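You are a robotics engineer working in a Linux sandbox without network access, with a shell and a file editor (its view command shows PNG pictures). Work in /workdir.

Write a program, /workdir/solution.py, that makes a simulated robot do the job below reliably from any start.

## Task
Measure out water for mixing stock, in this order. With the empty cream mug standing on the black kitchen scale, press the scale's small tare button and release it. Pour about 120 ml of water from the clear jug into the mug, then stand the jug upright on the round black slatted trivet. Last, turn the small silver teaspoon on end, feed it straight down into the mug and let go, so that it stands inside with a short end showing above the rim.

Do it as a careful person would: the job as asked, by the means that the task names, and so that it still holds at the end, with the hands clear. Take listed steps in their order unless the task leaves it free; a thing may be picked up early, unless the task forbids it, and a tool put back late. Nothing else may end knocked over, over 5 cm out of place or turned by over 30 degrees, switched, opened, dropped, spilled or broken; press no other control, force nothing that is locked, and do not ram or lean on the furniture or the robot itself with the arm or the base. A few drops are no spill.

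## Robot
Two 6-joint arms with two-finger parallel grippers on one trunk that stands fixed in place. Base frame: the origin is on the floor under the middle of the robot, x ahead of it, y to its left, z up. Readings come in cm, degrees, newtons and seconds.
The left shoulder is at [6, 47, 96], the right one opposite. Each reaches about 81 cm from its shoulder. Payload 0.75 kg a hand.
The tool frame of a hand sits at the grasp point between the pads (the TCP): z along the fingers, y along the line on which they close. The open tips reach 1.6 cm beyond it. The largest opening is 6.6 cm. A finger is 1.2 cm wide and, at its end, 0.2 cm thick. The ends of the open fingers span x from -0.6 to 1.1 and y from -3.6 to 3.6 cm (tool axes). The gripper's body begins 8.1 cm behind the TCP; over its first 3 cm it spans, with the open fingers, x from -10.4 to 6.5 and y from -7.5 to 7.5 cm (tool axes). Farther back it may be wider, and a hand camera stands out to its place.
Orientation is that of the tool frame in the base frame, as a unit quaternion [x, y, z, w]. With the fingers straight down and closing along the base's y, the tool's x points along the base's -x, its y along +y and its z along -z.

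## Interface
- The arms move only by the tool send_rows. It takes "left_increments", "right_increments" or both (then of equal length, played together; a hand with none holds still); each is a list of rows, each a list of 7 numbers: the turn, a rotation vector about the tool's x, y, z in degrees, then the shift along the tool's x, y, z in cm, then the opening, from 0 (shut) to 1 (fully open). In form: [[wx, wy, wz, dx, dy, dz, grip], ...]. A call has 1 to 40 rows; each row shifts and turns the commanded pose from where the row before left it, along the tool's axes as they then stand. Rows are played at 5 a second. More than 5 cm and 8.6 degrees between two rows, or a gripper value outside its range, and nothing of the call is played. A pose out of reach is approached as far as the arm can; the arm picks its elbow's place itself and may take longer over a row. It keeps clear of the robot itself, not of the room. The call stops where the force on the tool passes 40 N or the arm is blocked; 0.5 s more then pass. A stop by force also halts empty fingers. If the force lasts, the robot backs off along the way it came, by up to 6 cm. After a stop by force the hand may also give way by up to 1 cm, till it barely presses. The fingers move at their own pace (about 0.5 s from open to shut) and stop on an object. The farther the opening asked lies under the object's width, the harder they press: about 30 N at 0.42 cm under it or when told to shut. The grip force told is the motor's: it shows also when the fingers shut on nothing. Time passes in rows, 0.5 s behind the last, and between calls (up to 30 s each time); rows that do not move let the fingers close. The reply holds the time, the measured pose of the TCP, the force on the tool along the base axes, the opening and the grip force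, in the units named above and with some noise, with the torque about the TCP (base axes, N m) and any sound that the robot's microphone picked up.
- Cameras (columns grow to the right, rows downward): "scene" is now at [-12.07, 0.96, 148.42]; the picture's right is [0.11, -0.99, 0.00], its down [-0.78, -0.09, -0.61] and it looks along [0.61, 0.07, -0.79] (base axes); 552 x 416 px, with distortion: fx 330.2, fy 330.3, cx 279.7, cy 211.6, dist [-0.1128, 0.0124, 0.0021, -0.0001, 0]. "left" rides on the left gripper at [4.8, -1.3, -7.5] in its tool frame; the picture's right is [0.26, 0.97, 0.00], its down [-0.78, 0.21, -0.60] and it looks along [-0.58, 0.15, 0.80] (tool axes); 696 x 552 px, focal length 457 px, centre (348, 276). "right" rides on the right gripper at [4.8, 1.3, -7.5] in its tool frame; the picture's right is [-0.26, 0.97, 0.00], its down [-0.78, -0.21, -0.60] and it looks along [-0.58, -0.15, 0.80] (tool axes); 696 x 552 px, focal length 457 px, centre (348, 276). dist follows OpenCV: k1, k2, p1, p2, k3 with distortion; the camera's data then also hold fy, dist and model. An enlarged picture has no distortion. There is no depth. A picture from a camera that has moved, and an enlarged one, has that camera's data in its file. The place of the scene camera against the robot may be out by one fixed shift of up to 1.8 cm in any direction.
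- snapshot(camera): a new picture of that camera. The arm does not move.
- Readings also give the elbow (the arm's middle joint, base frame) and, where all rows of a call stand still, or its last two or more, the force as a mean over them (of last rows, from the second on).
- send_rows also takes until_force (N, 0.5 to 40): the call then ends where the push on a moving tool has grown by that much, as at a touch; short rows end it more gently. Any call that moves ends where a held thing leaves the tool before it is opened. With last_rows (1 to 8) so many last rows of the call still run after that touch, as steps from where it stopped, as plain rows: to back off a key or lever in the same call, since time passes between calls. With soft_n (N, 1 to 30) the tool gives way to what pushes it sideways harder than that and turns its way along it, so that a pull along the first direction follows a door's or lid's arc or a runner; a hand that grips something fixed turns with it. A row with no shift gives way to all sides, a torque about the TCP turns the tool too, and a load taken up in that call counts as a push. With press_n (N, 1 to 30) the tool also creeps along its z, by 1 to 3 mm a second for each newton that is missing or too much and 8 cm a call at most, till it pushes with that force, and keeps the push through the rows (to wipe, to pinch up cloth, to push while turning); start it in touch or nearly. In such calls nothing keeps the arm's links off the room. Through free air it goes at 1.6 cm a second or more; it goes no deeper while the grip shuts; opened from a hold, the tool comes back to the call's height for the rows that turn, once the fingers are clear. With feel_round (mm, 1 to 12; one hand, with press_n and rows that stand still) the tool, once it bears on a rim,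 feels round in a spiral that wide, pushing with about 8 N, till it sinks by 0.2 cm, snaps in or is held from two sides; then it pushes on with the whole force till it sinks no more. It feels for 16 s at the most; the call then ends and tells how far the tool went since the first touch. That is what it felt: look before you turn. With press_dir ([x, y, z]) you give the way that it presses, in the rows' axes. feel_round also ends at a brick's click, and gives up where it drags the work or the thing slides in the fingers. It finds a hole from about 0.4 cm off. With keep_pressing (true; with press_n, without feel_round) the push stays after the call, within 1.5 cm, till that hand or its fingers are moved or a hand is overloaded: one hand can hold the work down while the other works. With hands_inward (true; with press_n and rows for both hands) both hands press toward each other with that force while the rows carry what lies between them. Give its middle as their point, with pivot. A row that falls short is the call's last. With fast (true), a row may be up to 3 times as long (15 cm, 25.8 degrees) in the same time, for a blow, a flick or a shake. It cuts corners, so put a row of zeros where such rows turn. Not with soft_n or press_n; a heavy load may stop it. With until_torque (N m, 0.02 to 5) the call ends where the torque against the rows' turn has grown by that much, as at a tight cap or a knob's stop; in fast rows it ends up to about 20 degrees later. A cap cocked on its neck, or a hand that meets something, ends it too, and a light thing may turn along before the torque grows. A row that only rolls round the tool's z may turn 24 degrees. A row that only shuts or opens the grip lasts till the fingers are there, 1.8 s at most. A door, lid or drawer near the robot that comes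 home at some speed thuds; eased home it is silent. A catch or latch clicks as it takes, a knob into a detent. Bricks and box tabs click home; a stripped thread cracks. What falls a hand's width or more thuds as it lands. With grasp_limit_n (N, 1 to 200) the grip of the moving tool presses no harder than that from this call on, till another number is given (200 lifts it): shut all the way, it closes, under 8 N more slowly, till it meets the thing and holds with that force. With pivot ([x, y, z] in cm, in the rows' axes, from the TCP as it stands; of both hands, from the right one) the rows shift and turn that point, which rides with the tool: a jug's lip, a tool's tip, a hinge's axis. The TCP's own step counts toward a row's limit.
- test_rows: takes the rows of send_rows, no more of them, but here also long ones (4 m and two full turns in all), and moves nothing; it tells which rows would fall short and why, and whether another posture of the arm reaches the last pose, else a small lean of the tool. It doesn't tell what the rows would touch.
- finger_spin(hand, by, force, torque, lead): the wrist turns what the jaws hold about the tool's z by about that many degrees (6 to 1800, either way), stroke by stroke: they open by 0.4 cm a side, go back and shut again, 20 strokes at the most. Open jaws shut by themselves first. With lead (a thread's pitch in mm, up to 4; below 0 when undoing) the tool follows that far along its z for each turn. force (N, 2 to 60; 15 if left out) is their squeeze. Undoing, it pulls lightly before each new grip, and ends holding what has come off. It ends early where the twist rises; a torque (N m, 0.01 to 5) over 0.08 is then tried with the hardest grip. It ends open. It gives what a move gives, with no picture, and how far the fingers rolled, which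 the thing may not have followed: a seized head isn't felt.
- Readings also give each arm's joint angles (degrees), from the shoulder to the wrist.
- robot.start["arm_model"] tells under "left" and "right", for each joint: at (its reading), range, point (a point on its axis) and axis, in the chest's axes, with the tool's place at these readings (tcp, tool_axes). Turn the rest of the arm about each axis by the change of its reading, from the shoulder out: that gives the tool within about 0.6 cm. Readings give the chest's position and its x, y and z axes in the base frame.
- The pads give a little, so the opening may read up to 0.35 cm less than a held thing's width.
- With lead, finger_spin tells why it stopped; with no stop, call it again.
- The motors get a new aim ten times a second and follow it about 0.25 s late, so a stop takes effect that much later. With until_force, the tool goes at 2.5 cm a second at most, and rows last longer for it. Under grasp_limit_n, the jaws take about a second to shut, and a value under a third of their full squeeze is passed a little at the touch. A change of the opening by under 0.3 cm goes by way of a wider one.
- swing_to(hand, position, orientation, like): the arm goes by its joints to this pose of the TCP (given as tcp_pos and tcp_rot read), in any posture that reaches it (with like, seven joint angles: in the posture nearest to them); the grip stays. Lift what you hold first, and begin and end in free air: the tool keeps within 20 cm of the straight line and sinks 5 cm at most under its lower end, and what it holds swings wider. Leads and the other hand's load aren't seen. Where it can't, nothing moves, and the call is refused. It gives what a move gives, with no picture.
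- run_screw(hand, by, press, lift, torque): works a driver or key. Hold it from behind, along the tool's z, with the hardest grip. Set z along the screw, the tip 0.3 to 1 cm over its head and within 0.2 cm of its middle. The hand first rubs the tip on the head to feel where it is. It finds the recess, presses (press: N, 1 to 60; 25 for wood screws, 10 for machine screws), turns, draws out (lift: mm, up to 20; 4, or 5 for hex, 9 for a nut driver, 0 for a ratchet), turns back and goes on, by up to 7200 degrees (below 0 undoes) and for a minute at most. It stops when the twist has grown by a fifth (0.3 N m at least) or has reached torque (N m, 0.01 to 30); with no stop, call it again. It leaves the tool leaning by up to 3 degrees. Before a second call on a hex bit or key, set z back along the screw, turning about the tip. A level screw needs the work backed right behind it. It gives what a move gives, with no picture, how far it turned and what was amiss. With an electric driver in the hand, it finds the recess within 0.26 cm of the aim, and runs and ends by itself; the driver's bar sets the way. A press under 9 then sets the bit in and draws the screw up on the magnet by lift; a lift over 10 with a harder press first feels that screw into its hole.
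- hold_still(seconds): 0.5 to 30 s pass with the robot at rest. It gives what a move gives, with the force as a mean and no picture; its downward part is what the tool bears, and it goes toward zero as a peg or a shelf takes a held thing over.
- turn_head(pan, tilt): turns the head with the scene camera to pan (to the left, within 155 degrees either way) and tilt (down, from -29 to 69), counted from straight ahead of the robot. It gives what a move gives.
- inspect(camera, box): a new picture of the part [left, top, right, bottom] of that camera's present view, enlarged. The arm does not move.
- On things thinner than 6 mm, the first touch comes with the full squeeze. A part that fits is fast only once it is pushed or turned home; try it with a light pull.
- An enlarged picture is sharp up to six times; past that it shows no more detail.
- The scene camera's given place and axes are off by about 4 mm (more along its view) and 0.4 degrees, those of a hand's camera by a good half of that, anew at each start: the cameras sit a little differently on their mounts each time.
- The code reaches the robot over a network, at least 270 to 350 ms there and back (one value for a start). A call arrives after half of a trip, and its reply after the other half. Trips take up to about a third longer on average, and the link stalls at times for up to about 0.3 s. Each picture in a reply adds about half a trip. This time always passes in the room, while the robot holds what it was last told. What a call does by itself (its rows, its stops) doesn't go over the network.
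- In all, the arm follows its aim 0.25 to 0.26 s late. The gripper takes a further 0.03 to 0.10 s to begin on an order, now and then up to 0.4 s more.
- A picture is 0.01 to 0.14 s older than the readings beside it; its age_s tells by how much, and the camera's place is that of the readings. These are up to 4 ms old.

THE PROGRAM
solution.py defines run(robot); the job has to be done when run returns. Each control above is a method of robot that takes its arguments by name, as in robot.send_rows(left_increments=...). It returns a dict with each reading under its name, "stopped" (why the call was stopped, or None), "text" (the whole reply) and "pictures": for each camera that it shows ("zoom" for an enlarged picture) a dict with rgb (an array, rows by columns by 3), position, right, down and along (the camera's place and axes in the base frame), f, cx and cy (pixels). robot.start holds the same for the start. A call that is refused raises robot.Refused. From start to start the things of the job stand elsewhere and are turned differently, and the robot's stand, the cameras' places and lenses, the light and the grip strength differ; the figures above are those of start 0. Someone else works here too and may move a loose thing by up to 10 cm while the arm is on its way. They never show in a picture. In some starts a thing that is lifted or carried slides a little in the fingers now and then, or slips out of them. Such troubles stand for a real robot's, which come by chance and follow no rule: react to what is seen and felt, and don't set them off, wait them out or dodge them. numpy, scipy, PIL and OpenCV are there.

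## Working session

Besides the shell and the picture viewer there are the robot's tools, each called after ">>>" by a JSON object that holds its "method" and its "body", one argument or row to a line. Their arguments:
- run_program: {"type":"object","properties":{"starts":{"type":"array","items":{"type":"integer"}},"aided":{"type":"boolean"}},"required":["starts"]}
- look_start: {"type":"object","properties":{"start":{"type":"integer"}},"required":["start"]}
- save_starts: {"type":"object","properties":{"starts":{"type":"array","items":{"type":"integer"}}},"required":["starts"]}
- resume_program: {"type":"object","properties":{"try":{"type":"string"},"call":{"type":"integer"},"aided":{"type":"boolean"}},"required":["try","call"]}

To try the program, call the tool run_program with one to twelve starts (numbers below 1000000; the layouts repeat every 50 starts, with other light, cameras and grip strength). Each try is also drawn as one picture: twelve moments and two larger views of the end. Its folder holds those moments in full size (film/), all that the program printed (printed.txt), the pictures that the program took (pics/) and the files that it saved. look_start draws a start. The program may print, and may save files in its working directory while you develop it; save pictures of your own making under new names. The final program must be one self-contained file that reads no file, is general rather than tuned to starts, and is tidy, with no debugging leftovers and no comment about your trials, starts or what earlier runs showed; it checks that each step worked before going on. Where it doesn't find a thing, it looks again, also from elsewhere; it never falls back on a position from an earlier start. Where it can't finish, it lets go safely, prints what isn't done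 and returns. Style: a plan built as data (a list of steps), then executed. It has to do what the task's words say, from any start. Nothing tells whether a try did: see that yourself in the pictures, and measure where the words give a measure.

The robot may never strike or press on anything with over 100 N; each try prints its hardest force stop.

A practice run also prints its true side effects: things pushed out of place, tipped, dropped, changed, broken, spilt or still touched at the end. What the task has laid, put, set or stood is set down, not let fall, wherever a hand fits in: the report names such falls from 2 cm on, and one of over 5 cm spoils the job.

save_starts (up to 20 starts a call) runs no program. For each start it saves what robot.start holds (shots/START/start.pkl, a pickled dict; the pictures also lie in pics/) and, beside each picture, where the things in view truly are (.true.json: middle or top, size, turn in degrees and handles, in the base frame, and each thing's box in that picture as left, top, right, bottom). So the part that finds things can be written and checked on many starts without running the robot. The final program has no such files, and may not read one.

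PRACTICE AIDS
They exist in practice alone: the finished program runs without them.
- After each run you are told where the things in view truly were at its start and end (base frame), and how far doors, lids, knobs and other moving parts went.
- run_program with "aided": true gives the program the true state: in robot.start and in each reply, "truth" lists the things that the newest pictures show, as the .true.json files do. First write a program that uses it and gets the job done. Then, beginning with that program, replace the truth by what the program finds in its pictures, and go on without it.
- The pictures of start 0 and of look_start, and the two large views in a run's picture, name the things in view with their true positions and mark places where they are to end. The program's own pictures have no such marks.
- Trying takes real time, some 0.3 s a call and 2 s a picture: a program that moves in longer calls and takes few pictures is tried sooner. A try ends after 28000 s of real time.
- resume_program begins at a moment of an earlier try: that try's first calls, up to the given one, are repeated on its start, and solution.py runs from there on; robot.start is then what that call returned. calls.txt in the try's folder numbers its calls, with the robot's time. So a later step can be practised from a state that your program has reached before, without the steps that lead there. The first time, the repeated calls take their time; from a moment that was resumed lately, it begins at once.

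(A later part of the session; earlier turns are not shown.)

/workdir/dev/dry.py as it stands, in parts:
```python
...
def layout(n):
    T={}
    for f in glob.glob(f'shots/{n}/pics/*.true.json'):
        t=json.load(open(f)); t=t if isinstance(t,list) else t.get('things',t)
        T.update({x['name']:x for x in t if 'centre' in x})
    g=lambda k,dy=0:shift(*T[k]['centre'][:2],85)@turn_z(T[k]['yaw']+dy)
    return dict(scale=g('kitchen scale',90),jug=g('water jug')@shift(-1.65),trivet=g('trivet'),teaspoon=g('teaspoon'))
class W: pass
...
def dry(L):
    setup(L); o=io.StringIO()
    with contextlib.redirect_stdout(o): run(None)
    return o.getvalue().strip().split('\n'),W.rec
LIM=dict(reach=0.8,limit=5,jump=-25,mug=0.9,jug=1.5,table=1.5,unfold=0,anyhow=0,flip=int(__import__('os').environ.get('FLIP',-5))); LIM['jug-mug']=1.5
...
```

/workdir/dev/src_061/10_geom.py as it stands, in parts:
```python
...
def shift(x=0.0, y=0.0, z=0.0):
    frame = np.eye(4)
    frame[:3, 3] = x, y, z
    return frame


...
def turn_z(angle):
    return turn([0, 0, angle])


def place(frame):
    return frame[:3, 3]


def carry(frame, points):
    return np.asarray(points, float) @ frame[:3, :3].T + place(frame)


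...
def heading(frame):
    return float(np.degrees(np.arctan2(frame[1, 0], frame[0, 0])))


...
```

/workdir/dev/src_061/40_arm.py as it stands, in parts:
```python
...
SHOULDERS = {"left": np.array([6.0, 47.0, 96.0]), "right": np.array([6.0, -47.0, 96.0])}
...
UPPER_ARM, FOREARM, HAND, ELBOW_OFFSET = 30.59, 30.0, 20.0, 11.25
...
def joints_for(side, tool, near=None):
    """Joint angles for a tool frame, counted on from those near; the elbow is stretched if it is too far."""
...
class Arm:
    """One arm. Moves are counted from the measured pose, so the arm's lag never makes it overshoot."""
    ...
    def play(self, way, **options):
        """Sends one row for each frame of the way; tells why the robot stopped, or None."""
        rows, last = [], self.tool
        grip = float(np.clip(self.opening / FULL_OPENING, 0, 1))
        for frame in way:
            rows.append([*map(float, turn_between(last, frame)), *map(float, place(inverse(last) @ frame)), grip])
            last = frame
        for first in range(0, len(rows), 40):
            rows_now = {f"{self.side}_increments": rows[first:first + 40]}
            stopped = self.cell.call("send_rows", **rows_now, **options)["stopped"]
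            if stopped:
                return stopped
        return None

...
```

View /tmp/tr.png

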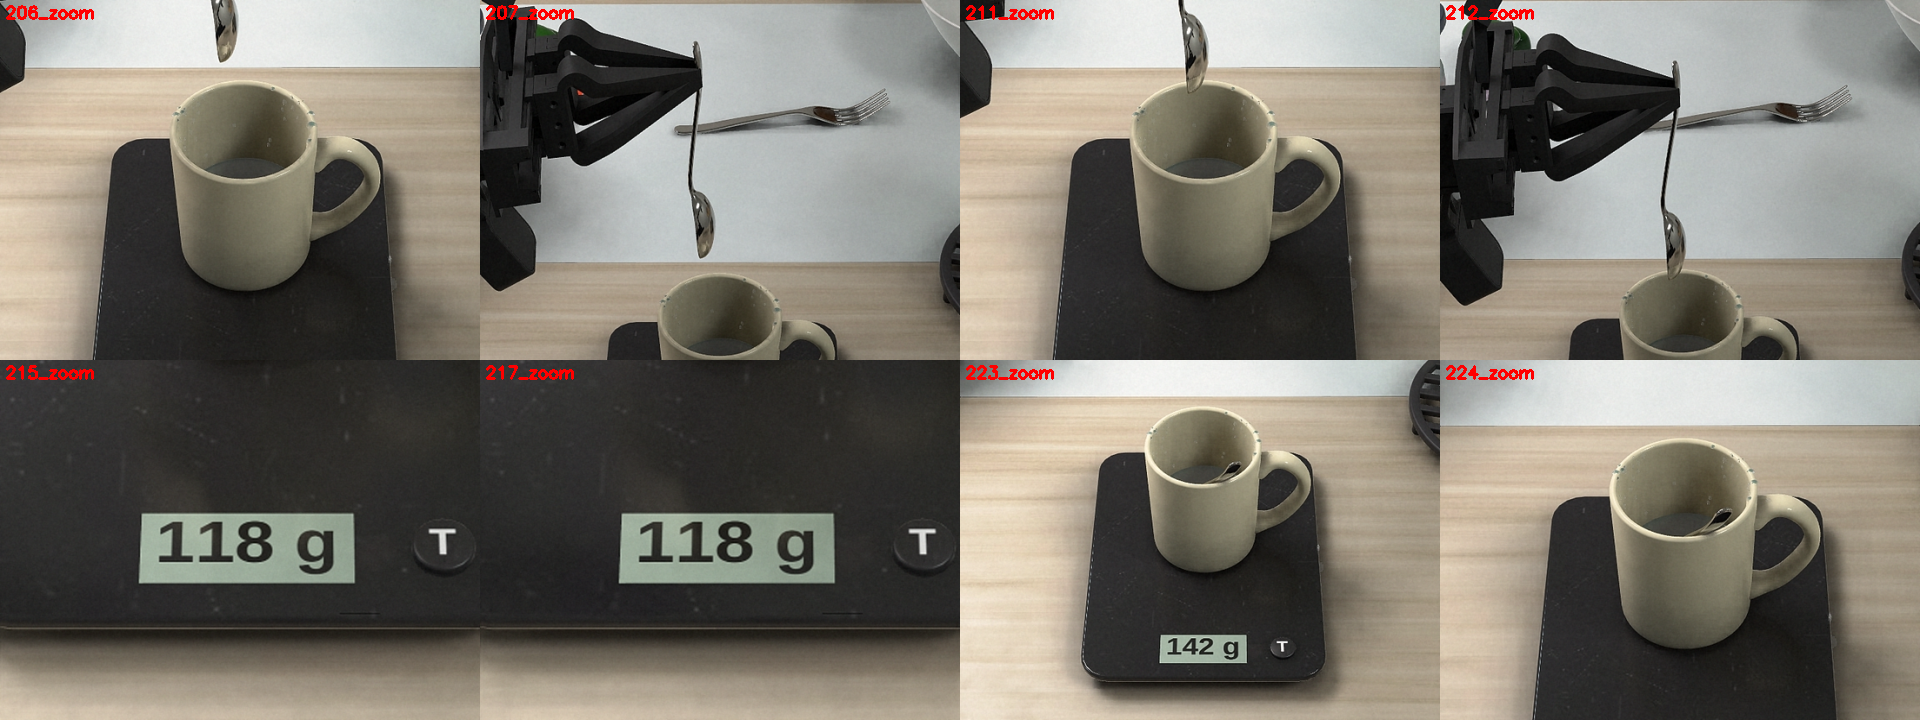

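>>> {"method": "run_program", "body": {
  "starts": [608,610,613,615,617,618,623,624,625,626,628,631]
}}

```text
start 608: the program ran to its end; ended at 268 s after 183 calls; force stops 0; side effects: none; picture: runs/063_start608/film.png
truly, at the start (base frame, cm): kitchen scale tare button middle [29.6, 1.5, 86.9], slid to -0.0 (shut 0.0, open 0.2); water jug middle [37.0, -21.6, 92.2], turned -112.0 degrees; mug middle [40.0, 5.2, 91.5], turned -90.0 degrees; trivet middle [63.0, -21.7, 85.9], turned 17.0 degrees; teaspoon middle [35.9, 23.8, 85.7], turned 6.0 degrees; kitchen scale middle [38.2, 7.0, 85.9], turned -90.0 degrees
truly, at the end (base frame, cm): kitchen scale tare button middle [29.6, 1.5, 86.9], slid to -0.0 (shut 0.0, open 0.2); water jug middle [63.0, -22.1, 94.0], turned -100.0 degrees; mug middle [40.0, 5.2, 91.5], turned -90.0 degrees; trivet middle [63.0, -21.7, 85.9], turned 17.0 degrees; teaspoon middle [38.8, 5.2, 93.9], turned 59.0 degrees; heat knob middle [58.0, 45.8, 88.2], turned to -0.0 degrees (shut 0.0, open -250.0)
truly, parts that move: kitchen scale tare button slides from 0 (shut) to 2 (open) mm: -0 at the start, -0 to 2 on the way, -0 at the end; heat knob turns from 0 (shut) to -250 (open) degrees: -0 at the start, -0 to -0 on the way, -0 at the end; packet drawer slides from 0 (shut) to 330 (open) mm: 0 at the start, 0 to 0 on the way, 0 at the end; kettle switch turns from 0 (shut) to 14 (open) degrees: 0 at the start, 0 to 0 on the way, 0 at the end
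Done, with 119 g of water in the mug.

start 610: the program ran to its end; ended at 279 s after 193 calls; force stops 0; side effects: none; picture: runs/063_start610/film.png
truly, at the start (base frame, cm): kitchen scale tare button middle [23.6, -3.5, 86.9], slid to -0.0 (shut 0.0, open 0.2); water jug middle [31.3, -18.6, 92.2], turned -89.0 degrees; mug middle [34.0, 0.2, 91.5], turned -90.0 degrees; trivet middle [51.7, -20.7, 85.9], turned -32.0 degrees; teaspoon middle [36.3, 34.1, 85.7], turned 176.0 degrees; mug top [34.0, 2.0, 87.5], turned -90.0 degrees; kitchen scale middle [32.2, 2.0, 85.9], turned -90.0 degrees; heat knob middle [53.0, 40.8, 88.2], turned to -0.0 degrees (shut 0.0, open -250.0)
truly, at the end (base frame, cm): kitchen scale tare button middle [23.6, -3.5, 86.9], slid to -0.0 (shut 0.0, open 0.2); water jug middle [51.8, -21.0, 94.0], turned -97.0 degrees; mug middle [34.0, 0.2, 91.5], turned -90.0 degrees; trivet middle [51.7, -20.7, 85.9], turned -32.0 degrees; teaspoon middle [33.2, -0.1, 94.0], turned 80.0 degrees; heat knob middle [53.0, 40.8, 88.2], turned to -0.0 degrees (shut 0.0, open -250.0)
truly, parts that move: kitchen scale tare button slides from 0 (shut) to 2 (open) mm: -0 at the start, -0 to 2 on the way, -0 at the end; heat knob turns from 0 (shut) to -250 (open) degrees: -0 at the start, -0 to -0 on the way, -0 at the end; packet drawer slides from 0 (shut) to 330 (open) mm: 0 at the start, 0 to 0 on the way, 0 at the end; utensil drawer slides from 0 (shut) to 330 (open) mm: 0 at the start, 0 to 0 on the way, 0 at the end
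Done, with 121 g of water in the mug.

start 613: the program ran to its end; ended at 292 s after 203 calls; force stops 0; side effects: none; picture: runs/063_start613/film.png
truly, at the start (base frame, cm): kitchen scale tare button middle [31.8, -3.5, 86.9], slid to -0.0 (shut 0.0, open 0.2); water jug middle [37.7, -27.5, 92.2], turned 91.0 degrees; mug middle [42.2, 0.2, 91.5], turned -90.0 degrees; trivet middle [58.4, -25.0, 85.9], turned -170.0 degrees; teaspoon middle [36.6, 27.6, 85.7], turned 31.0 degrees; kitchen scale middle [40.4, 2.0, 85.9], turned -90.0 degrees; heat knob middle [58.0, 40.8, 88.2], turned to -0.0 degrees (shut 0.0, open -250.0)
truly, at the end (base frame, cm): kitchen scale tare button middle [31.8, -3.5, 86.9], slid to -0.0 (shut 0.0, open 0.2); water jug middle [58.1, -25.5, 94.0], turned -101.0 degrees; mug middle [42.2, 0.2, 91.5], turned -90.0 degrees; trivet middle [58.4, -25.0, 85.9], turned -170.0 degrees; teaspoon middle [42.6, 0.0, 93.8], turned 109.0 degrees; heat knob middle [58.0, 40.8, 88.2], turned to -0.0 degrees (shut 0.0, open -250.0)
truly, parts that move: kitchen scale tare button slides from 0 (shut) to 2 (open) mm: -0 at the start, -0 to 2 on the way, -0 at the end; heat knob turns from 0 (shut) to -250 (open) degrees: -0 at the start, -0 to -0 on the way, -0 at the end; packet drawer slides from 0 (shut) to 330 (open) mm: 0 at the start, 0 to 0 on the way, 0 at the end
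Done, with 118 g of water in the mug.

start 615: the program ran to its end; ended at 299 s after 209 calls; force stops 0; side effects: none; picture: runs/063_start615/film.png
truly, at the start (base frame, cm): kitchen scale tare button middle [30.4, 7.2, 86.9], slid to -0.0 (shut 0.0, open 0.2); water jug middle [31.4, -12.5, 92.2], turned 119.0 degrees; mug middle [40.8, 10.9, 91.5], turned -90.0 degrees; trivet middle [56.5, -18.3, 85.9], turned -60.0 degrees; teaspoon middle [32.6, 41.4, 85.7], turned -69.0 degrees; kitchen scale middle [39.0, 12.7, 85.9], turned -90.0 degrees; sponge middle [64.0, -55.0, 92.6]
truly, at the end (base frame, cm): kitchen scale tare button middle [30.4, 7.2, 86.9], slid to -0.0 (shut 0.0, open 0.2); water jug middle [56.4, -18.1, 94.0], turned -95.0 degrees; mug middle [40.8, 10.9, 91.5], turned -90.0 degrees; trivet middle [56.5, -18.3, 85.9], turned -60.0 degrees; teaspoon middle [42.1, 11.0, 93.9], turned 126.0 degrees; heat knob middle [53.0, 45.8, 88.2], turned to -0.0 degrees (shut 0.0, open -250.0)
truly, parts that move: kitchen scale tare button slides from 0 (shut) to 2 (open) mm: -0 at the start, -0 to 2 on the way, -0 at the end; heat knob turns from 0 (shut) to -250 (open) degrees: -0 at the start, -0 to -0 on the way, -0 at the end; packet drawer slides from 0 (shut) to 330 (open) mm: 0 at the start, 0 to 0 on the way, 0 at the end; utensil drawer slides from 0 (shut) to 330 (open) mm: 0 at the start, 0 to 0 on the way, 0 at the end
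Done, with 120 g of water in the mug.

start 617: the program ran to its end; ended at 290 s after 207 calls; force stops 0; side effects: none; picture: runs/063_start617/film.png
truly, at the start (base frame, cm): kitchen scale tare button middle [30.4, 2.8, 86.9], slid to -0.0 (shut 0.0, open 0.2); water jug middle [33.8, -12.1, 92.2], turned 172.0 degrees; mug middle [40.8, 6.5, 91.5], turned -90.0 degrees; trivet middle [57.0, -16.9, 85.9], turned -77.0 degrees; teaspoon middle [37.3, 39.0, 85.7], turned 96.0 degrees; kitchen scale middle [39.0, 8.3, 85.9], turned -90.0 degrees
truly, at the end (base frame, cm): kitchen scale tare button middle [30.4, 2.8, 86.9], slid to -0.0 (shut 0.0, open 0.2); water jug middle [57.0, -17.2, 94.0], turned -93.0 degrees; mug middle [40.8, 6.5, 91.5], turned -90.0 degrees; trivet middle [57.0, -16.9, 85.9], turned -77.0 degrees; teaspoon middle [40.9, 6.0, 94.0], turned 102.0 degrees; heat knob middle [53.0, 40.8, 88.2], turned to -0.0 degrees (shut 0.0, open -250.0)
truly, parts that move: kitchen scale tare button slides from 0 (shut) to 2 (open) mm: -0 at the start, -0 to 2 on the way, -0 at the end; heat knob turns from 0 (shut) to -250 (open) degrees: -0 at the start, -0 to -0 on the way, -0 at the end; packet drawer slides from 0 (shut) to 330 (open) mm: 0 at the start, 0 to 0 on the way, 0 at the end; utensil drawer slides from 0 (shut) to 330 (open) mm: 0 at the start, 0 to 0 on the way, 0 at the end
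Done, with 121 g of water in the mug.

start 618: the program ran to its end; ended at 311 s after 213 calls; force stops 0; side effects: teaspoon is still touched; picture: runs/063_start618/film.png
truly, at the start (base frame, cm): kitchen scale tare button middle [26.6, -3.5, 86.9], slid to -0.0 (shut 0.0, open 0.2); water jug middle [33.7, -18.8, 92.2], turned -17.0 degrees; mug middle [37.0, 0.2, 91.5], turned -90.0 degrees; trivet middle [54.8, -20.4, 85.9], turned -2.0 degrees; teaspoon middle [44.2, 17.6, 85.7], turned -136.0 degrees; heat knob middle [53.0, 40.8, 88.2], turned to -0.0 degrees (shut 0.0, open -250.0); kitchen scale middle [35.2, 2.0, 85.9], turned -90.0 degrees
truly, at the end (base frame, cm): kitchen scale tare button middle [26.6, -3.5, 86.9], slid to -0.0 (shut 0.0, open 0.2); water jug middle [55.3, -20.7, 94.0], turned -95.0 degrees; mug middle [37.0, 0.2, 91.5], turned -90.0 degrees; trivet middle [54.8, -20.4, 85.9], turned -2.0 degrees; teaspoon middle [50.9, 21.7, 103.5], turned -136.0 degrees; heat knob middle [53.0, 40.8, 88.2], turned to -0.0 degrees (shut 0.0, open -250.0); cooking pot middle [71.3, 41.1, 97.3], turned -105.0 degrees; hot plate middle [68.6, 40.8, 88.7], turned -90.0 degrees; shrimp middle [75.5, 44.6, 93.4], turned -86.0 degrees; tomato half middle [80.6, 21.6, 86.1]; red onion wedge middle [80.8, 25.7, 86.0], turned 148.0 degrees; sausage slice middle [76.8, 46.7, 93.8], turned -43.0 degrees; packet drawer middle [47.6, 9.5, 73.7], slid to 0.0 (shut 0.0, open 33.0); kitchen scale middle [35.2, 2.0, 85.9], turned -90.0 degrees; green pepper middle [86.1, 24.7, 87.6], turned 62.0 degrees; fork middle [73.7, -3.0, 86.1], turned -82.0 degrees
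truly, parts that move: kitchen scale tare button slides from 0 (shut) to 2 (open) mm: -0 at the start, -0 to 2 on the way, -0 at the end; heat knob turns from 0 (shut) to -250 (open) degrees: -0 at the start, -0 to -0 on the way, -0 at the end; packet drawer slides from 0 (shut) to 330 (open) mm: 0 at the start, 0 to 0 on the way, 0 at the end
Could not pick up the teaspoon: the hand's camera does not show the thing where it was.
Could not turn the teaspoon on end: the left arm did not get there: out of reach.
Could not pick up the teaspoon: the left arm did not get there: out of reach.
Could not pick up the teaspoon: the left arm did not get there: out of reach.
Could not pick up the teaspoon: the left arm did not get there: out of reach.
Could not pick up the teaspoon: the left arm did not get there: out of reach.
Could not put the teaspoon back: the left arm did not get there: out of reach.
Not done: pick up the teaspoon; turn the teaspoon on end; stand the teaspoon in the mug; confirm that the teaspoon is in the mug.

start 623: the program ran to its end; ended at 269 s after 187 calls; force stops 0; side effects: none; picture: runs/063_start623/film.png
truly, at the start (base frame, cm): kitchen scale tare button middle [24.6, 1.5, 86.9], slid to -0.0 (shut 0.0, open 0.2); water jug middle [34.8, -18.9, 92.2], turned -96.0 degrees; mug middle [35.0, 5.2, 91.5], turned -90.0 degrees; trivet middle [55.7, -19.9, 85.9], turned 166.0 degrees; teaspoon middle [37.4, 33.7, 85.7], turned -146.0 degrees; mug top [35.0, 7.0, 87.5], turned -90.0 degrees; kitchen scale middle [33.2, 7.0, 85.9], turned -90.0 degrees
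truly, at the end (base frame, cm): kitchen scale tare button middle [24.6, 1.5, 86.9], slid to -0.0 (shut 0.0, open 0.2); water jug middle [55.5, -19.8, 94.0], turned -96.0 degrees; mug middle [35.0, 5.2, 91.5], turned -90.0 degrees; trivet middle [55.7, -19.9, 85.9], turned 166.0 degrees; teaspoon middle [35.6, 5.0, 93.9], turned 104.0 degrees; heat knob middle [53.0, 45.8, 88.2], turned to -0.0 degrees (shut 0.0, open -250.0)
truly, parts that move: kitchen scale tare button slides from 0 (shut) to 2 (open) mm: -0 at the start, -0 to 2 on the way, -0 at the end; heat knob turns from 0 (shut) to -250 (open) degrees: -0 at the start, -0 to -0 on the way, -0 at the end; packet drawer slides from 0 (shut) to 330 (open) mm: 0 at the start, 0 to 0 on the way, 0 at the end; utensil drawer slides from 0 (shut) to 330 (open) mm: 0 at the start, 0 to 0 on the way, 0 at the end
Done, with 118 g of water in the mug.

start 624: the program ran to its end; ended at 349 s after 240 calls; force stops 0; side effects: none; picture: runs/063_start624/film.png
truly, at the start (base frame, cm): kitchen scale tare button middle [30.4, 2.5, 86.9], slid to -0.0 (shut 0.0, open 0.2); water jug middle [32.3, -17.2, 92.2], turned 180.0 degrees; mug middle [40.8, 6.2, 91.5], turned -90.0 degrees; trivet middle [60.3, -12.9, 85.9], turned -170.0 degrees; teaspoon middle [35.0, 35.9, 85.7], turned 64.0 degrees; kitchen scale middle [39.0, 8.0, 85.9], turned -90.0 degrees; sponge middle [64.0, -60.0, 92.6]
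truly, at the end (base frame, cm): kitchen scale tare button middle [30.4, 2.5, 86.9], slid to -0.0 (shut 0.0, open 0.2); water jug middle [60.4, -12.8, 94.0], turned -95.0 degrees; mug middle [40.8, 6.2, 91.5], turned -90.0 degrees; trivet middle [60.3, -12.9, 85.9], turned -170.0 degrees; teaspoon middle [40.0, 5.9, 94.0], turned 70.0 degrees; heat knob middle [53.0, 40.8, 88.2], turned to -0.0 degrees (shut 0.0, open -250.0)
truly, parts that move: kitchen scale tare button slides from 0 (shut) to 2 (open) mm: -0 at the start, -0 to 2 on the way, -0 at the end; heat knob turns from 0 (shut) to -250 (open) degrees: -0 at the start, -0 to -0 on the way, -0 at the end; packet drawer slides from 0 (shut) to 330 (open) mm: 0 at the start, 0 to 0 on the way, 0 at the end; utensil drawer slides from 0 (shut) to 330 (open) mm: 0 at the start, 0 to 0 on the way, 0 at the end
Could not pick up the teaspoon: the hand's camera does not show the thing where it was.
Done, with 118 g of water in the mug.

start 625: the program ran to its end; ended at 336 s after 217 calls; force stops 0; side effects: none; picture: runs/063_start625/film.png
truly, at the start (base frame, cm): kitchen scale tare button middle [27.7, -3.5, 86.9], slid to -0.0 (shut 0.0, open 0.2); water jug middle [36.4, -19.1, 92.2], turned 93.0 degrees; mug middle [38.1, 0.2, 91.5], turned -90.0 degrees; trivet middle [59.5, -14.6, 85.9], turned 82.0 degrees; teaspoon middle [37.7, 21.9, 85.7], turned -22.0 degrees; kitchen scale middle [36.3, 2.0, 85.9], turned -90.0 degrees
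truly, at the end (base frame, cm): kitchen scale tare button middle [27.7, -3.5, 86.9], slid to -0.0 (shut 0.0, open 0.2); water jug middle [59.2, -14.5, 94.0], turned -92.0 degrees; mug middle [38.1, 0.2, 91.5], turned -90.0 degrees; trivet middle [59.5, -14.6, 85.9], turned 82.0 degrees; teaspoon middle [36.9, 4.3, 94.3], turned -88.0 degrees; heat knob middle [53.0, 40.8, 88.2], turned to -0.0 degrees (shut 0.0, open -250.0)
truly, parts that move: kitchen scale tare button slides from 0 (shut) to 2 (open) mm: -0 at the start, -0 to 2 on the way, -0 at the end; heat knob turns from 0 (shut) to -250 (open) degrees: -0 at the start, -0 to -0 on the way, -0 at the end; packet drawer slides from 0 (shut) to 330 (open) mm: 0 at the start, 0 to 0 on the way, 0 at the end
Done, with 116 g of water in the mug.

start 626: the program ran to its end; ended at 319 s after 219 calls; force stops 0; side effects: none; picture: runs/063_start626/film.png
truly, at the start (base frame, cm): kitchen scale tare button middle [35.4, 1.9, 86.9], slid to -0.0 (shut 0.0, open 0.2); water jug middle [38.9, -24.0, 92.2], turned -43.0 degrees; mug middle [45.8, 5.6, 91.5], turned -90.0 degrees; trivet middle [66.9, -8.2, 85.9], turned 173.0 degrees; teaspoon middle [47.7, 35.5, 85.7], turned 98.0 degrees; kitchen scale middle [44.0, 7.4, 85.9], turned -90.0 degrees
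truly, at the end (base frame, cm): kitchen scale tare button middle [35.4, 1.9, 86.9], slid to -0.0 (shut 0.0, open 0.2); water jug middle [67.6, -7.9, 94.0], turned -95.0 degrees; mug middle [45.8, 5.6, 91.5], turned -90.0 degrees; trivet middle [66.9, -8.2, 85.9], turned 173.0 degrees; teaspoon middle [46.5, 5.3, 93.9], turned 109.0 degrees; heat knob middle [58.0, 40.8, 88.2], turned to -0.0 degrees (shut 0.0, open -250.0)
truly, parts that move: kitchen scale tare button slides from 0 (shut) to 2 (open) mm: -0 at the start, -0 to 2 on the way, -0 at the end; heat knob turns from 0 (shut) to -250 (open) degrees: -0 at the start, -0 to -0 on the way, -0 at the end; packet drawer slides from 0 (shut) to 330 (open) mm: 0 at the start, 0 to 0 on the way, 0 at the end; utensil drawer slides from 0 (shut) to 330 (open) mm: 0 at the start, 0 to 0 on the way, 0 at the end
Done, with 118 g of water in the mug.

start 628: the program ran to its end; ended at 344 s after 229 calls; force stops 0; side effects: none; picture: runs/063_start628/film.png
truly, at the start (base frame, cm): kitchen scale tare button middle [30.4, -6.0, 86.9], slid to -0.0 (shut 0.0, open 0.2); water jug middle [32.4, -24.2, 92.2], turned -149.0 degrees; mug middle [40.8, -2.3, 91.5], turned -90.0 degrees; trivet middle [61.6, -20.1, 85.9], turned 170.0 degrees; teaspoon middle [34.3, 32.1, 85.7], turned -158.0 degrees; kitchen scale middle [39.0, -0.5, 85.9], turned -90.0 degrees; heat knob middle [53.0, 30.8, 88.2], turned to -0.0 degrees (shut 0.0, open -250.0)
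truly, at the end (base frame, cm): kitchen scale tare button middle [30.4, -6.0, 86.9], slid to -0.0 (shut 0.0, open 0.2); water jug middle [61.7, -20.2, 94.0], turned -100.0 degrees; mug middle [40.8, -2.3, 91.5], turned -90.0 degrees; trivet middle [61.6, -20.1, 85.9], turned 170.0 degrees; teaspoon middle [42.6, -1.9, 94.0], turned 136.0 degrees; heat knob middle [53.0, 30.8, 88.2], turned to -0.0 degrees (shut 0.0, open -250.0)
truly, parts that move: kitchen scale tare button slides from 0 (shut) to 2 (open) mm: -0 at the start, -0 to 2 on the way, -0 at the end; heat knob turns from 0 (shut) to -250 (open) degrees: -0 at the start, -0 to -0 on the way, -0 at the end; packet drawer slides from 0 (shut) to 330 (open) mm: 0 at the start, 0 to 0 on the way, 0 at the end; utensil drawer slides from 0 (shut) to 330 (open) mm: 0 at the start, 0 to 0 on the way, 0 at the end
Could not pick up the teaspoon: the hand's camera does not show the thing where it was.
Done, with 122 g of water in the mug.

start 631: the program ran to its end; ended at 328 s after 214 calls; force stops 0; side effects: none; picture: runs/063_start631/film.png
truly, at the start (base frame, cm): kitchen scale tare button middle [30.4, -8.3, 86.9], slid to -0.0 (shut 0.0, open 0.2); water jug middle [33.8, -35.8, 92.2], turned -23.0 degrees; mug middle [40.8, -4.6, 91.5], turned -90.0 degrees; trivet middle [61.9, -25.3, 85.9], turned 157.0 degrees; teaspoon middle [38.8, 31.8, 85.7], turned -134.0 degrees; kitchen scale middle [39.0, -2.8, 85.9], turned -90.0 degrees; heat knob middle [53.0, 30.8, 88.2], turned to -0.0 degrees (shut 0.0, open -250.0)
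truly, at the end (base frame, cm): kitchen scale tare button middle [30.4, -8.3, 86.9], slid to -0.0 (shut 0.0, open 0.2); water jug middle [61.8, -25.0, 94.0], turned -99.0 degrees; mug middle [40.8, -4.6, 91.5], turned -90.0 degrees; trivet middle [61.9, -25.3, 85.9], turned 157.0 degrees; teaspoon middle [41.3, -4.7, 93.8], turned 101.0 degrees; heat knob middle [53.0, 30.8, 88.2], turned to -0.0 degrees (shut 0.0, open -250.0)
truly, parts that move: kitchen scale tare button slides from 0 (shut) to 2 (open) mm: -0 at the start, -0 to 2 on the way, -0 at the end; heat knob turns from 0 (shut) to -250 (open) degrees: -0 at the start, -0 to -0 on the way, -0 at the end; packet drawer slides from 0 (shut) to 330 (open) mm: 0 at the start, 0 to 0 on the way, 0 at the end; utensil drawer slides from 0 (shut) to 330 (open) mm: 0 at the start, 0 to 0 on the way, 0 at the end
Done, with 119 g of water in the mug.
```

```bash
cd /workdir && tail -48 runs/063_start618/calls.txt | tr '\n' ';' | sed 's/send_rows/R/g; s/inspect/i/g; s/ s / /g'; echo; ls runs/063_start618/pics | grep png | tail -22 | tr '\n' ' '; echo; cat dev/dry.py; cat dev/exp7.py
```

```text
166 237.9 R;167 238.3 snapshot;168 240.8 R;169 242.0 R;170 243.0 R;171 243.3 snapshot;172 246.4 R;173 254.4 R;174 254.7 i;175 255.6 i;176 257.4 turn_head;177 257.7 snapshot;178 258.2 i;179 261.5 i;180 262.4 i;181 263.4 i;182 264.4 i;183 265.3 i;184 266.4 i;185 267.5 i;186 268.3 i;187 269.3 i;188 270.2 i;189 271.2 i;190 272.0 i;191 272.8 i;192 279.3 R;193 280.7 R;194 281.7 R;195 282.8 R;196 283.1 snapshot;197 285.6 R;198 286.8 R;199 287.9 R;200 288.2 snapshot;201 290.9 R;202 291.9 R;203 293.0 R;204 297.9 R;205 298.9 R;206 300.6 R;207 303.0 R;208 305.1 R;209 306.1 R;210 307.2 R;211 308.3 R;212 309.4 R;213 310.4 R;
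188_zoom.png 193_left.png 197_left.png 201_zoom.png 202_zoom.png 204_scene.png 205_zoom.png 206_zoom.png 207_zoom.png 208_zoom.png 209_zoom.png 210_zoom.png 211_zoom.png 212_zoom.png 213_zoom.png 214_zoom.png 215_zoom.png 216_zoom.png 217_zoom.png 219_zoom.png 224_left.png 229_left.png 
"""kinematic dry run of the whole plan with perfect perception"""
import glob,json,sys,io,contextlib,numpy as np
exec('\n'.join(open(f).read() for f in sorted(glob.glob('src/*.py'))))
np.set_printoptions(precision=1,suppress=True,linewidth=200)
def layout(n):
    T={}
    for f in glob.glob(f'shots/{n}/pics/*.true.json'):
        t=json.load(open(f)); t=t if isinstance(t,list) else t.get('things',t)
        T.update({x['name']:x for x in t if 'centre' in x})
    g=lambda k,dy=0:shift(*T[k]['centre'][:2],85)@turn_z(T[k]['yaw']+dy)
    return dict(scale=g('kitchen scale',90),jug=g('water jug')@shift(-1.65),trivet=g('trivet'),teaspoon=g('teaspoon'))
class W: pass
def setup(L):
    W.t=dict(L); W.t['mug']=L['scale']@MUG_ON_SCALE@turn_z(-90); W.held={}; W.g=0; W.rec={}; W.step=''; W.inmug=False
def rec(key,v):
    k=(W.step,key); W.rec[k]=min(W.rec.get(k,99),v)
def cyl():
    m,j=W.t['mug'],W.t['jug']
    return dict(mug=[(carry(m,[r,0,0]),q,place(m)[2]+t) for r,q,t in[(0,3.9,9.5),(5,1.4,8.6),(6.4,1.4,7.9)]],
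                jug=[(place(j),6,place(j)[2]+14.5),(carry(j,[8,0,0]),2.3,place(j)[2]+14)])
def ainit(s,cell,side):
    s.cell,s.side=cell,side; s._t=shift(28,np.sign(SHOULDERS[side][1])*45,117)@FINGERS_DOWN; s._j=joints_for(side,s._t); s._w=s.opening=6.6
Arm.__init__=ainit
Arm.tool=property(lambda s:s._t); Arm.joints=property(lambda s:s._j); Arm.width=property(lambda s:s._w)
def play(s,way,**o):
    if s.opening<0.1 and s.side not in W.held and 'grasp_limit_n' in o:
        k='jug' if s.side=='right' else 'teaspoon'
        W.held[s.side]=(k,inverse(s._t)@W.t[k]); s._w=0.8 if k=='teaspoon' else 2 if s._t[2,2]<-0.9 else 0.5
    elif s.opening>0.1 or s.side not in W.held:
        s._w=s.opening
        if W.held.pop(s.side,None) and W.step.startswith('stand the tea'): W.inmug=True
    pts=hand_points(s._w)
    for f in way:
        j=joints_for(s.side,f,s._j)
        reach=UPPER_ARM+FOREARM-np.linalg.norm(carry(f,[0,0,-HAND])-SHOULDERS[s.side])
        lim=min((j-JOINT_LOW).min(),(JOINT_HIGH-j).min())
        rec('reach',reach); rec('limit',lim); rec('jump',-np.abs(j-s._j).max())
        if reach<-0.5 or lim<-1: return None
        s._t,s._j=f,j
        if s.side in W.held: k,r=W.held[s.side]; W.t[k]=f@r
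        c=cyl(); P=carry(f,pts)
        el=place(arm_frames(s.side,j)[0]); wr=carry(f,[0,0,-HAND]); link=el+np.linspace(0,1,12)[:,None]*(wr-el)
        rec('mug',min(clearance(P,c['mug']),clearance(link,c['mug'])-3.5))
        if s.side=='left' or W.step.startswith('tare'): rec('jug',min(clearance(P,c['jug']),clearance(link,c['jug'])-3.5))
        rec('table',min(P[(P-place(f))@f[:3,2]<-3][:,2].min(),link[:,2].min()-3.5)-85)
        if W.held.get('right'):
            S=carry(W.t['jug'],JUG_SKIN); rec('jug-mug',clearance(S,c['mug']))
            W.g=max(W.g,int((lean(W.t['jug'])-55)*14))
Arm.play=play
Arm.unfold=lambda s,g:(rec('unfold',-1),setattr(s,'_t',g),setattr(s,'_j',joints_for(s.side,g)))
def cinit(s,robot): s.left,s.right=Arm(s,'left'),Arm(s,'right'); s.eye_too_high=0
Cell.__init__=cinit; Cell.call=lambda s,*a,**k:None; Cell.zoom=lambda *a:None
find=lambda cell,thing,*l:W.t[thing.name].copy()
confirm=lambda cell,thing,g:W.t[thing.name].copy()
sight=lambda cell,arm,o,g,p,d:g
find_lost_spoon=lambda *a:W.t["teaspoon"].copy()
def weigh(s):
    if W.inmug: return W.g+24
    if 'left' in W.held:
        tip=carry(W.t['teaspoon'],SPOON_TIP)
        if tip[2]<place(W.t['mug'])[2]+0.8 and np.linalg.norm(tip[:2]-place(W.t['mug'])[:2])<3: return W.g+200
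    return W.g
Job.weigh=weigh; Job.see_jug_in_hand=lambda s:None; Job.see_spoon_in_hand=lambda s,d:W.held.update(left=('teaspoon',s.spoon_in_hand))
_lsp=Job.lift_spoon
def lsp(j,alongs,*a):
    r=_lsp(j,alongs,*a)
    if len(alongs)>1: rec('anyhow',-1)
    if r and j.spoon_in_hand[0,0]>0: rec('flip',-1)
    return r
Job.lift_spoon=lsp
_at=attempt
def attempt(job,step):
    W.step=step.title; return _at(job,step)
def dry(L):
    setup(L); o=io.StringIO()
    with contextlib.redirect_stdout(o): run(None)
    return o.getvalue().strip().split('\n'),W.rec
LIM=dict(reach=0.8,limit=5,jump=-25,mug=0.9,jug=1.5,table=1.5,unfold=0,anyhow=0,flip=int(__import__('os').environ.get('FLIP',-5))); LIM['jug-mug']=1.5
def moved(n,seed):
    L=layout(n); r=np.random.default_rng(seed*100+n)
    if seed==0: return L,''
    s=place(L['scale'])
    for _ in range(1000):
        k=['jug','teaspoon','trivet'][seed%3]; a=r.uniform(0,6.283); d=r.uniform(4,10)
        f=shift(d*np.cos(a),d*np.sin(a))@L[k]@turn_z(r.uniform(-25,25)); M=dict(L); M[k]=f
        p={'jug':np.vstack([carry(f,ring(6,0,FULL_TURN)),carry(f,[[10,0,0]])]),'teaspoon':carry(f,SPOON_SHAPE),'trivet':carry(f,ring(9,0,FULL_TURN))}[k]
        if ((abs(p[:,0]-s[0])<12)&(abs(p[:,1]-s[1])<10.5)).any() or p[:,0].min()<s[0]-17 or p[:,1].min()<s[1]-42: continue
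        if k!='teaspoon' and distance(M['jug'],M['trivet'])<16.5: continue
        if k=='teaspoon' and p[:,0].max()>s[0]+12: continue
        return M,f"{k} to {place(f)[:2]} yaw {heading(f):.0f}"
    return L,'none'
def one(a):
    L,d=moved(*a); out,R=dry(L)
    bad={f"{k[0][:14]}:{k[1]}":round(float(v),1) for k,v in R.items() if v<LIM[k[1]]}
    return a,d,out,bad
if __name__=='__main__':
    from multiprocessing import Pool
    jobs=[(n,s) for s in range(int(sys.argv[1]),int(sys.argv[2])) for n in range(50)]; nb=nf=0
    for a,d,out,bad in Pool().imap(one,jobs):
        fail=not out[-1].startswith('Done'); nf+=fail; nb+=bool(bad)
        if bad or len(out)>1: print(a,d,'FAIL' if fail else '',out[0][:70] if len(out)>1 else '',bad,flush=True)
    print(len(jobs),'runs',nf,'failed',nb,'tight')

_grip=Arm.grip
def _g(self,opening,newtons=200):
    if opening==3.0 and _state.get('job') and self.side=='left':
        j=_state['job']; v=j.cell.zoom(place(j.mug)+[0,2,9],9); cv2.imwrite('letgo.jpg',v.rgb[...,::-1])
        print('let go: tool',place(self.tool)-place(j.mug),'w',self.width,_tr('teaspoon'))
    _grip(self,opening,newtons)
    if opening==0: print('shut',self.width,place(self.tool),self.joints)
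Arm.grip=_g
def run(robot):
    _note(robot.start); job=Job(robot); _state['job']=job; failures=Counter(); index=6
    try:
        job.survey(); job.poured=job.weigh()
        while index<len(PLAN):
            step=PLAN[index]
            if attempt(job,step): index+=1; continue
            failures[step]+=1; attempt(job,RECOVERY)
            if failures[step]==3: print('gave up'); break
            index-=step.back
    except Exception: print(_tb.format_exc()[-700:])
    _pk.dump(_fits,open('fits.pkl','wb'))
```

View /workdir/runs/063_start618/film.png

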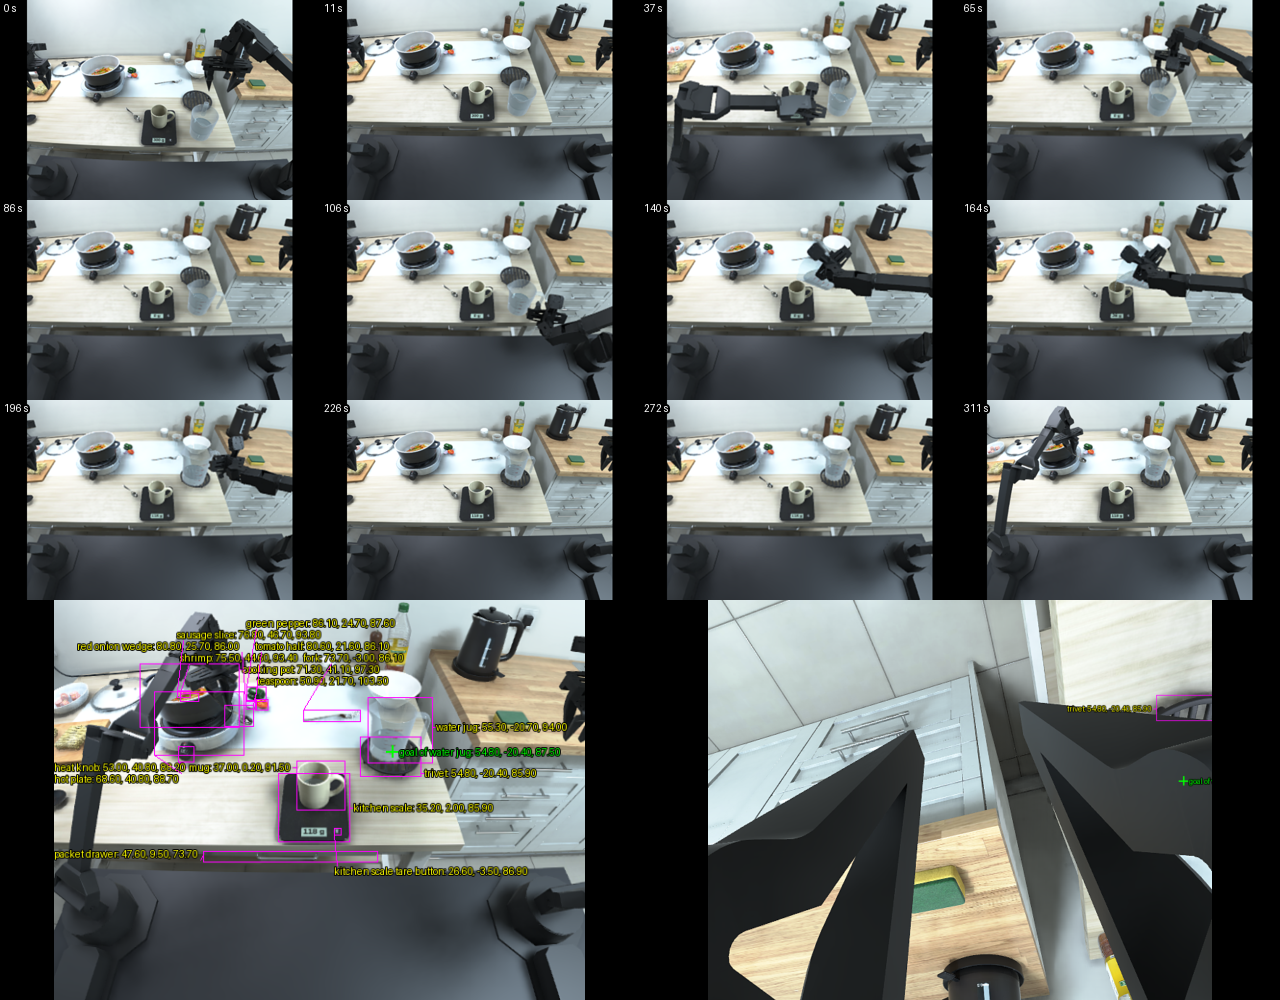

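```bash
cd /workdir && cat runs/063_start618/pics/229_left.json | head -c 600; echo; cat > /tmp/r618.py <<'P'
import sys
src=open('dev/dry.py').read().split("if __name__")[0]
exec(src)
L=layout(18); print({k:(place(v),round(heading(v))) for k,v in L.items()})
L['teaspoon']=shift(50.9,21.7,85)@turn_z(-136)
_p=Arm.play
def pp(s,way,**o):
    if W.step.startswith('turn the tea'):
        print('way from',place(s.tool),s.joints)
        j=s.joints
        for f in way[:40]:
            j=joints_for('left',f,j); print(place(f),j,round(UPPER_ARM+FOREARM-np.linalg.norm(carry(f,[0,0,-HAND])-SHOULDERS['left']),1))
    return _p(s,way,**o)
Arm.play=pp
out,R=dry(L); print(out); print({k:round(float(v),1) for k,v in R.items() if v<LIM[k[1]]})
P
python3 /tmp/r618.py
```

```text
{"position": [46.62, 15.71, 96.62], "right": [-0.8283, 0.5601, -0.0073], "down": [0.4406, 0.6595, 0.609], "along": [0.3459, 0.5013, -0.7931], "f": 456.9, "cx": 348.0, "cy": 276.0, "age_s": 0.03}
{'scale': (array([35.2,  2. , 85. ]), 0), 'jug': (array([ 32.1, -18.3,  85. ]), -17), 'trivet': (array([ 54.8, -20.4,  85. ]), -2), 'teaspoon': (array([44.2, 17.6, 85. ]), -136)}
['way from [54.2 24.9 93. ] [-24.6  38.   57.7   0.   84.3 -68.6]', '[54.2 24.9 95.6] [-24.6  37.6  53.4   0.   89.  -68.6] 4.1', '[54.2 24.9 98.2] [-24.6  37.8  48.    0.   94.2 -68.6] 3.1', '[ 54.2  24.9 100.8] [-24.6  38.9  41.    0.  100.1 -68.6] 2.0', '[ 54.2  24.9 103.5] [-24.6  41.8  30.6   0.  107.6 -68.6] 0.9', '[ 54.2  24.9 106.1] [-24.6  49.2  11.2   0.  119.6 -68.6] -0.4', '[ 53.4  24.7 106.1] [-24.   49.1  11.2  -3.7 121.  -64.1] -0.2', '[ 52.5  24.5 106.2] [-23.4  49.   11.2  -7.5 122.3 -59.8] -0.0', '[ 51.6  24.2 106.3] [-22.9  43.3  22.7 -10.7 117.8 -54.4] 0.3', '[ 50.6  23.9 106.4] [-22.4  40.   29.2 -14.  115.7 -49.3] 0.7',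 '[ 49.5  23.6 106.4] [-22.   37.1  35.1 -17.3 113.7 -44. ] 1.3', '[ 48.4  23.2 106.5] [-21.6  34.2  40.8 -20.5 111.7 -38.6] 2.0', '[ 47.2  22.9 106.3] [-21.2  31.3  47.  -23.6 109.3 -32.8] 2.9', '[ 46.   22.6 105.7] [-20.9  28.4  54.  -26.5 106.1 -26.4] 4.2', '[ 44.7  22.3 104.7] [-20.5  25.7  61.5 -29.3 102.4 -19.4] 5.7', '[ 43.4  22.  103.7] [-20.1  23.3  68.4 -32.3  99.  -12.1] 7.4', '[ 42.9  21.7 102.7] [-19.6  22.9  72.1 -35.3  96.8  -5.1] 8.4', '[ 42.9  21.4 103. ] [-18.9  23.   72.7 -38.5  96.8   0.6] 8.5', '[ 42.8  21.1 103.8] [-18.2  22.9  72.9 -41.7  97.3   5.8] 8.6', '[ 42.7  20.8 104.4] [-17.4  22.5  73.7 -44.9  97.2  11.3] 8.8', '[ 42.5  20.7 104.9] [-16.6  22.1  75.2 -48.   96.8  17.1] 9.2', '[ 42.4  20.6 105.2] [-15.8  21.4  77.1 -51.   96.1  23.2] 9.7', '[ 42.2  20.6 105.4] [-15.   20.7  79.5 -54.   95.2  29.6] 10.4', '[ 42.1  20.7 105.5] [-14.1  19.9  82.3 -56.9  94.2  36.4] 11.3', '[ 41.9  20.8 105.7] [-13.3  18.9  85.2 -59.8  93.2  43.2] 12.2', '[ 41.7  21.  105.9] [-12.3  17.8  88.2 -62.8  92.3  50. ] 13.2', '[ 41.4  21.3 105.9] [-11.4  16.7  91.6 -65.6  91.3  57.2] 14.3', '[ 41.1  21.6 105.8] [-10.5  15.6  95.3 -68.5  90.3  64.7] 15.6', '[ 40.8  21.9 105.4] [ -9.5  14.6  99.2 -71.4  89.2  72.7] 17.0', '[ 40.5  22.3 104.8] [ -8.6  13.9 103.5 -74.4  88.   81.3] 18.6', '[ 40.1  22.7 104.1] [ -7.8  13.3 107.8 -77.4  87.   90. ] 20.3', '[ 39.6  23.1 103.3] [ -7.   12.7 112.2 -80.5  86.1  99. ] 22.0', '[ 39.1  23.4 102.6] [ -6.3  12.3 116.5 -83.8  85.4 108.1] 23.8', '[ 38.6  23.7 101.8] [ -5.7  12.  120.7 -87.1  84.8 117.3] 25.6', '[ 38.1  24.  100.9] [ -5.3  12.  125.  -90.7  84.4 126.7] 27.5', '[ 37.5  24.2 101.1] [ -5.2  10.5 128.7 -94.3  84.  134.3] 29.1', '[ 36.9  24.4 101.4] [ -5.3   8.7 132.4 -98.   83.6 141.6] 30.8', '[ 36.9  24.4 101.4] [ -5.3   8.7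 132.4 -98.   83.6 141.6] 30.8', 'Done, with 119 g of water in the mug.']
{('turn the teaspoon on end', 'reach'): -0.4, ('turn the teaspoon on end', 'limit'): 3.7}
```

```bash
cd /workdir && python3 - <<'P'
import cv2,glob,numpy as np
ns=['188_zoom','193_left','197_left','204_scene','219_zoom','224_left','229_left']
r=[]
for n in ns:
    im=cv2.resize(cv2.imread(f'runs/063_start618/pics/{n}.png'),(480,360),interpolation=cv2.INTER_AREA); cv2.putText(im,f'{n}',(5,18),0,0.55,(0,0,255),2); r.append(im)
r.append(cv2.resize(cv2.imread(sorted(glob.glob('runs/063_start618/film/*'))[-1]),(480,360)))
cv2.imwrite('/tmp/tr.png',np.vstack([np.hstack(r[:4]),np.hstack(r[4:])]))
P
```

```text
(no output)
```

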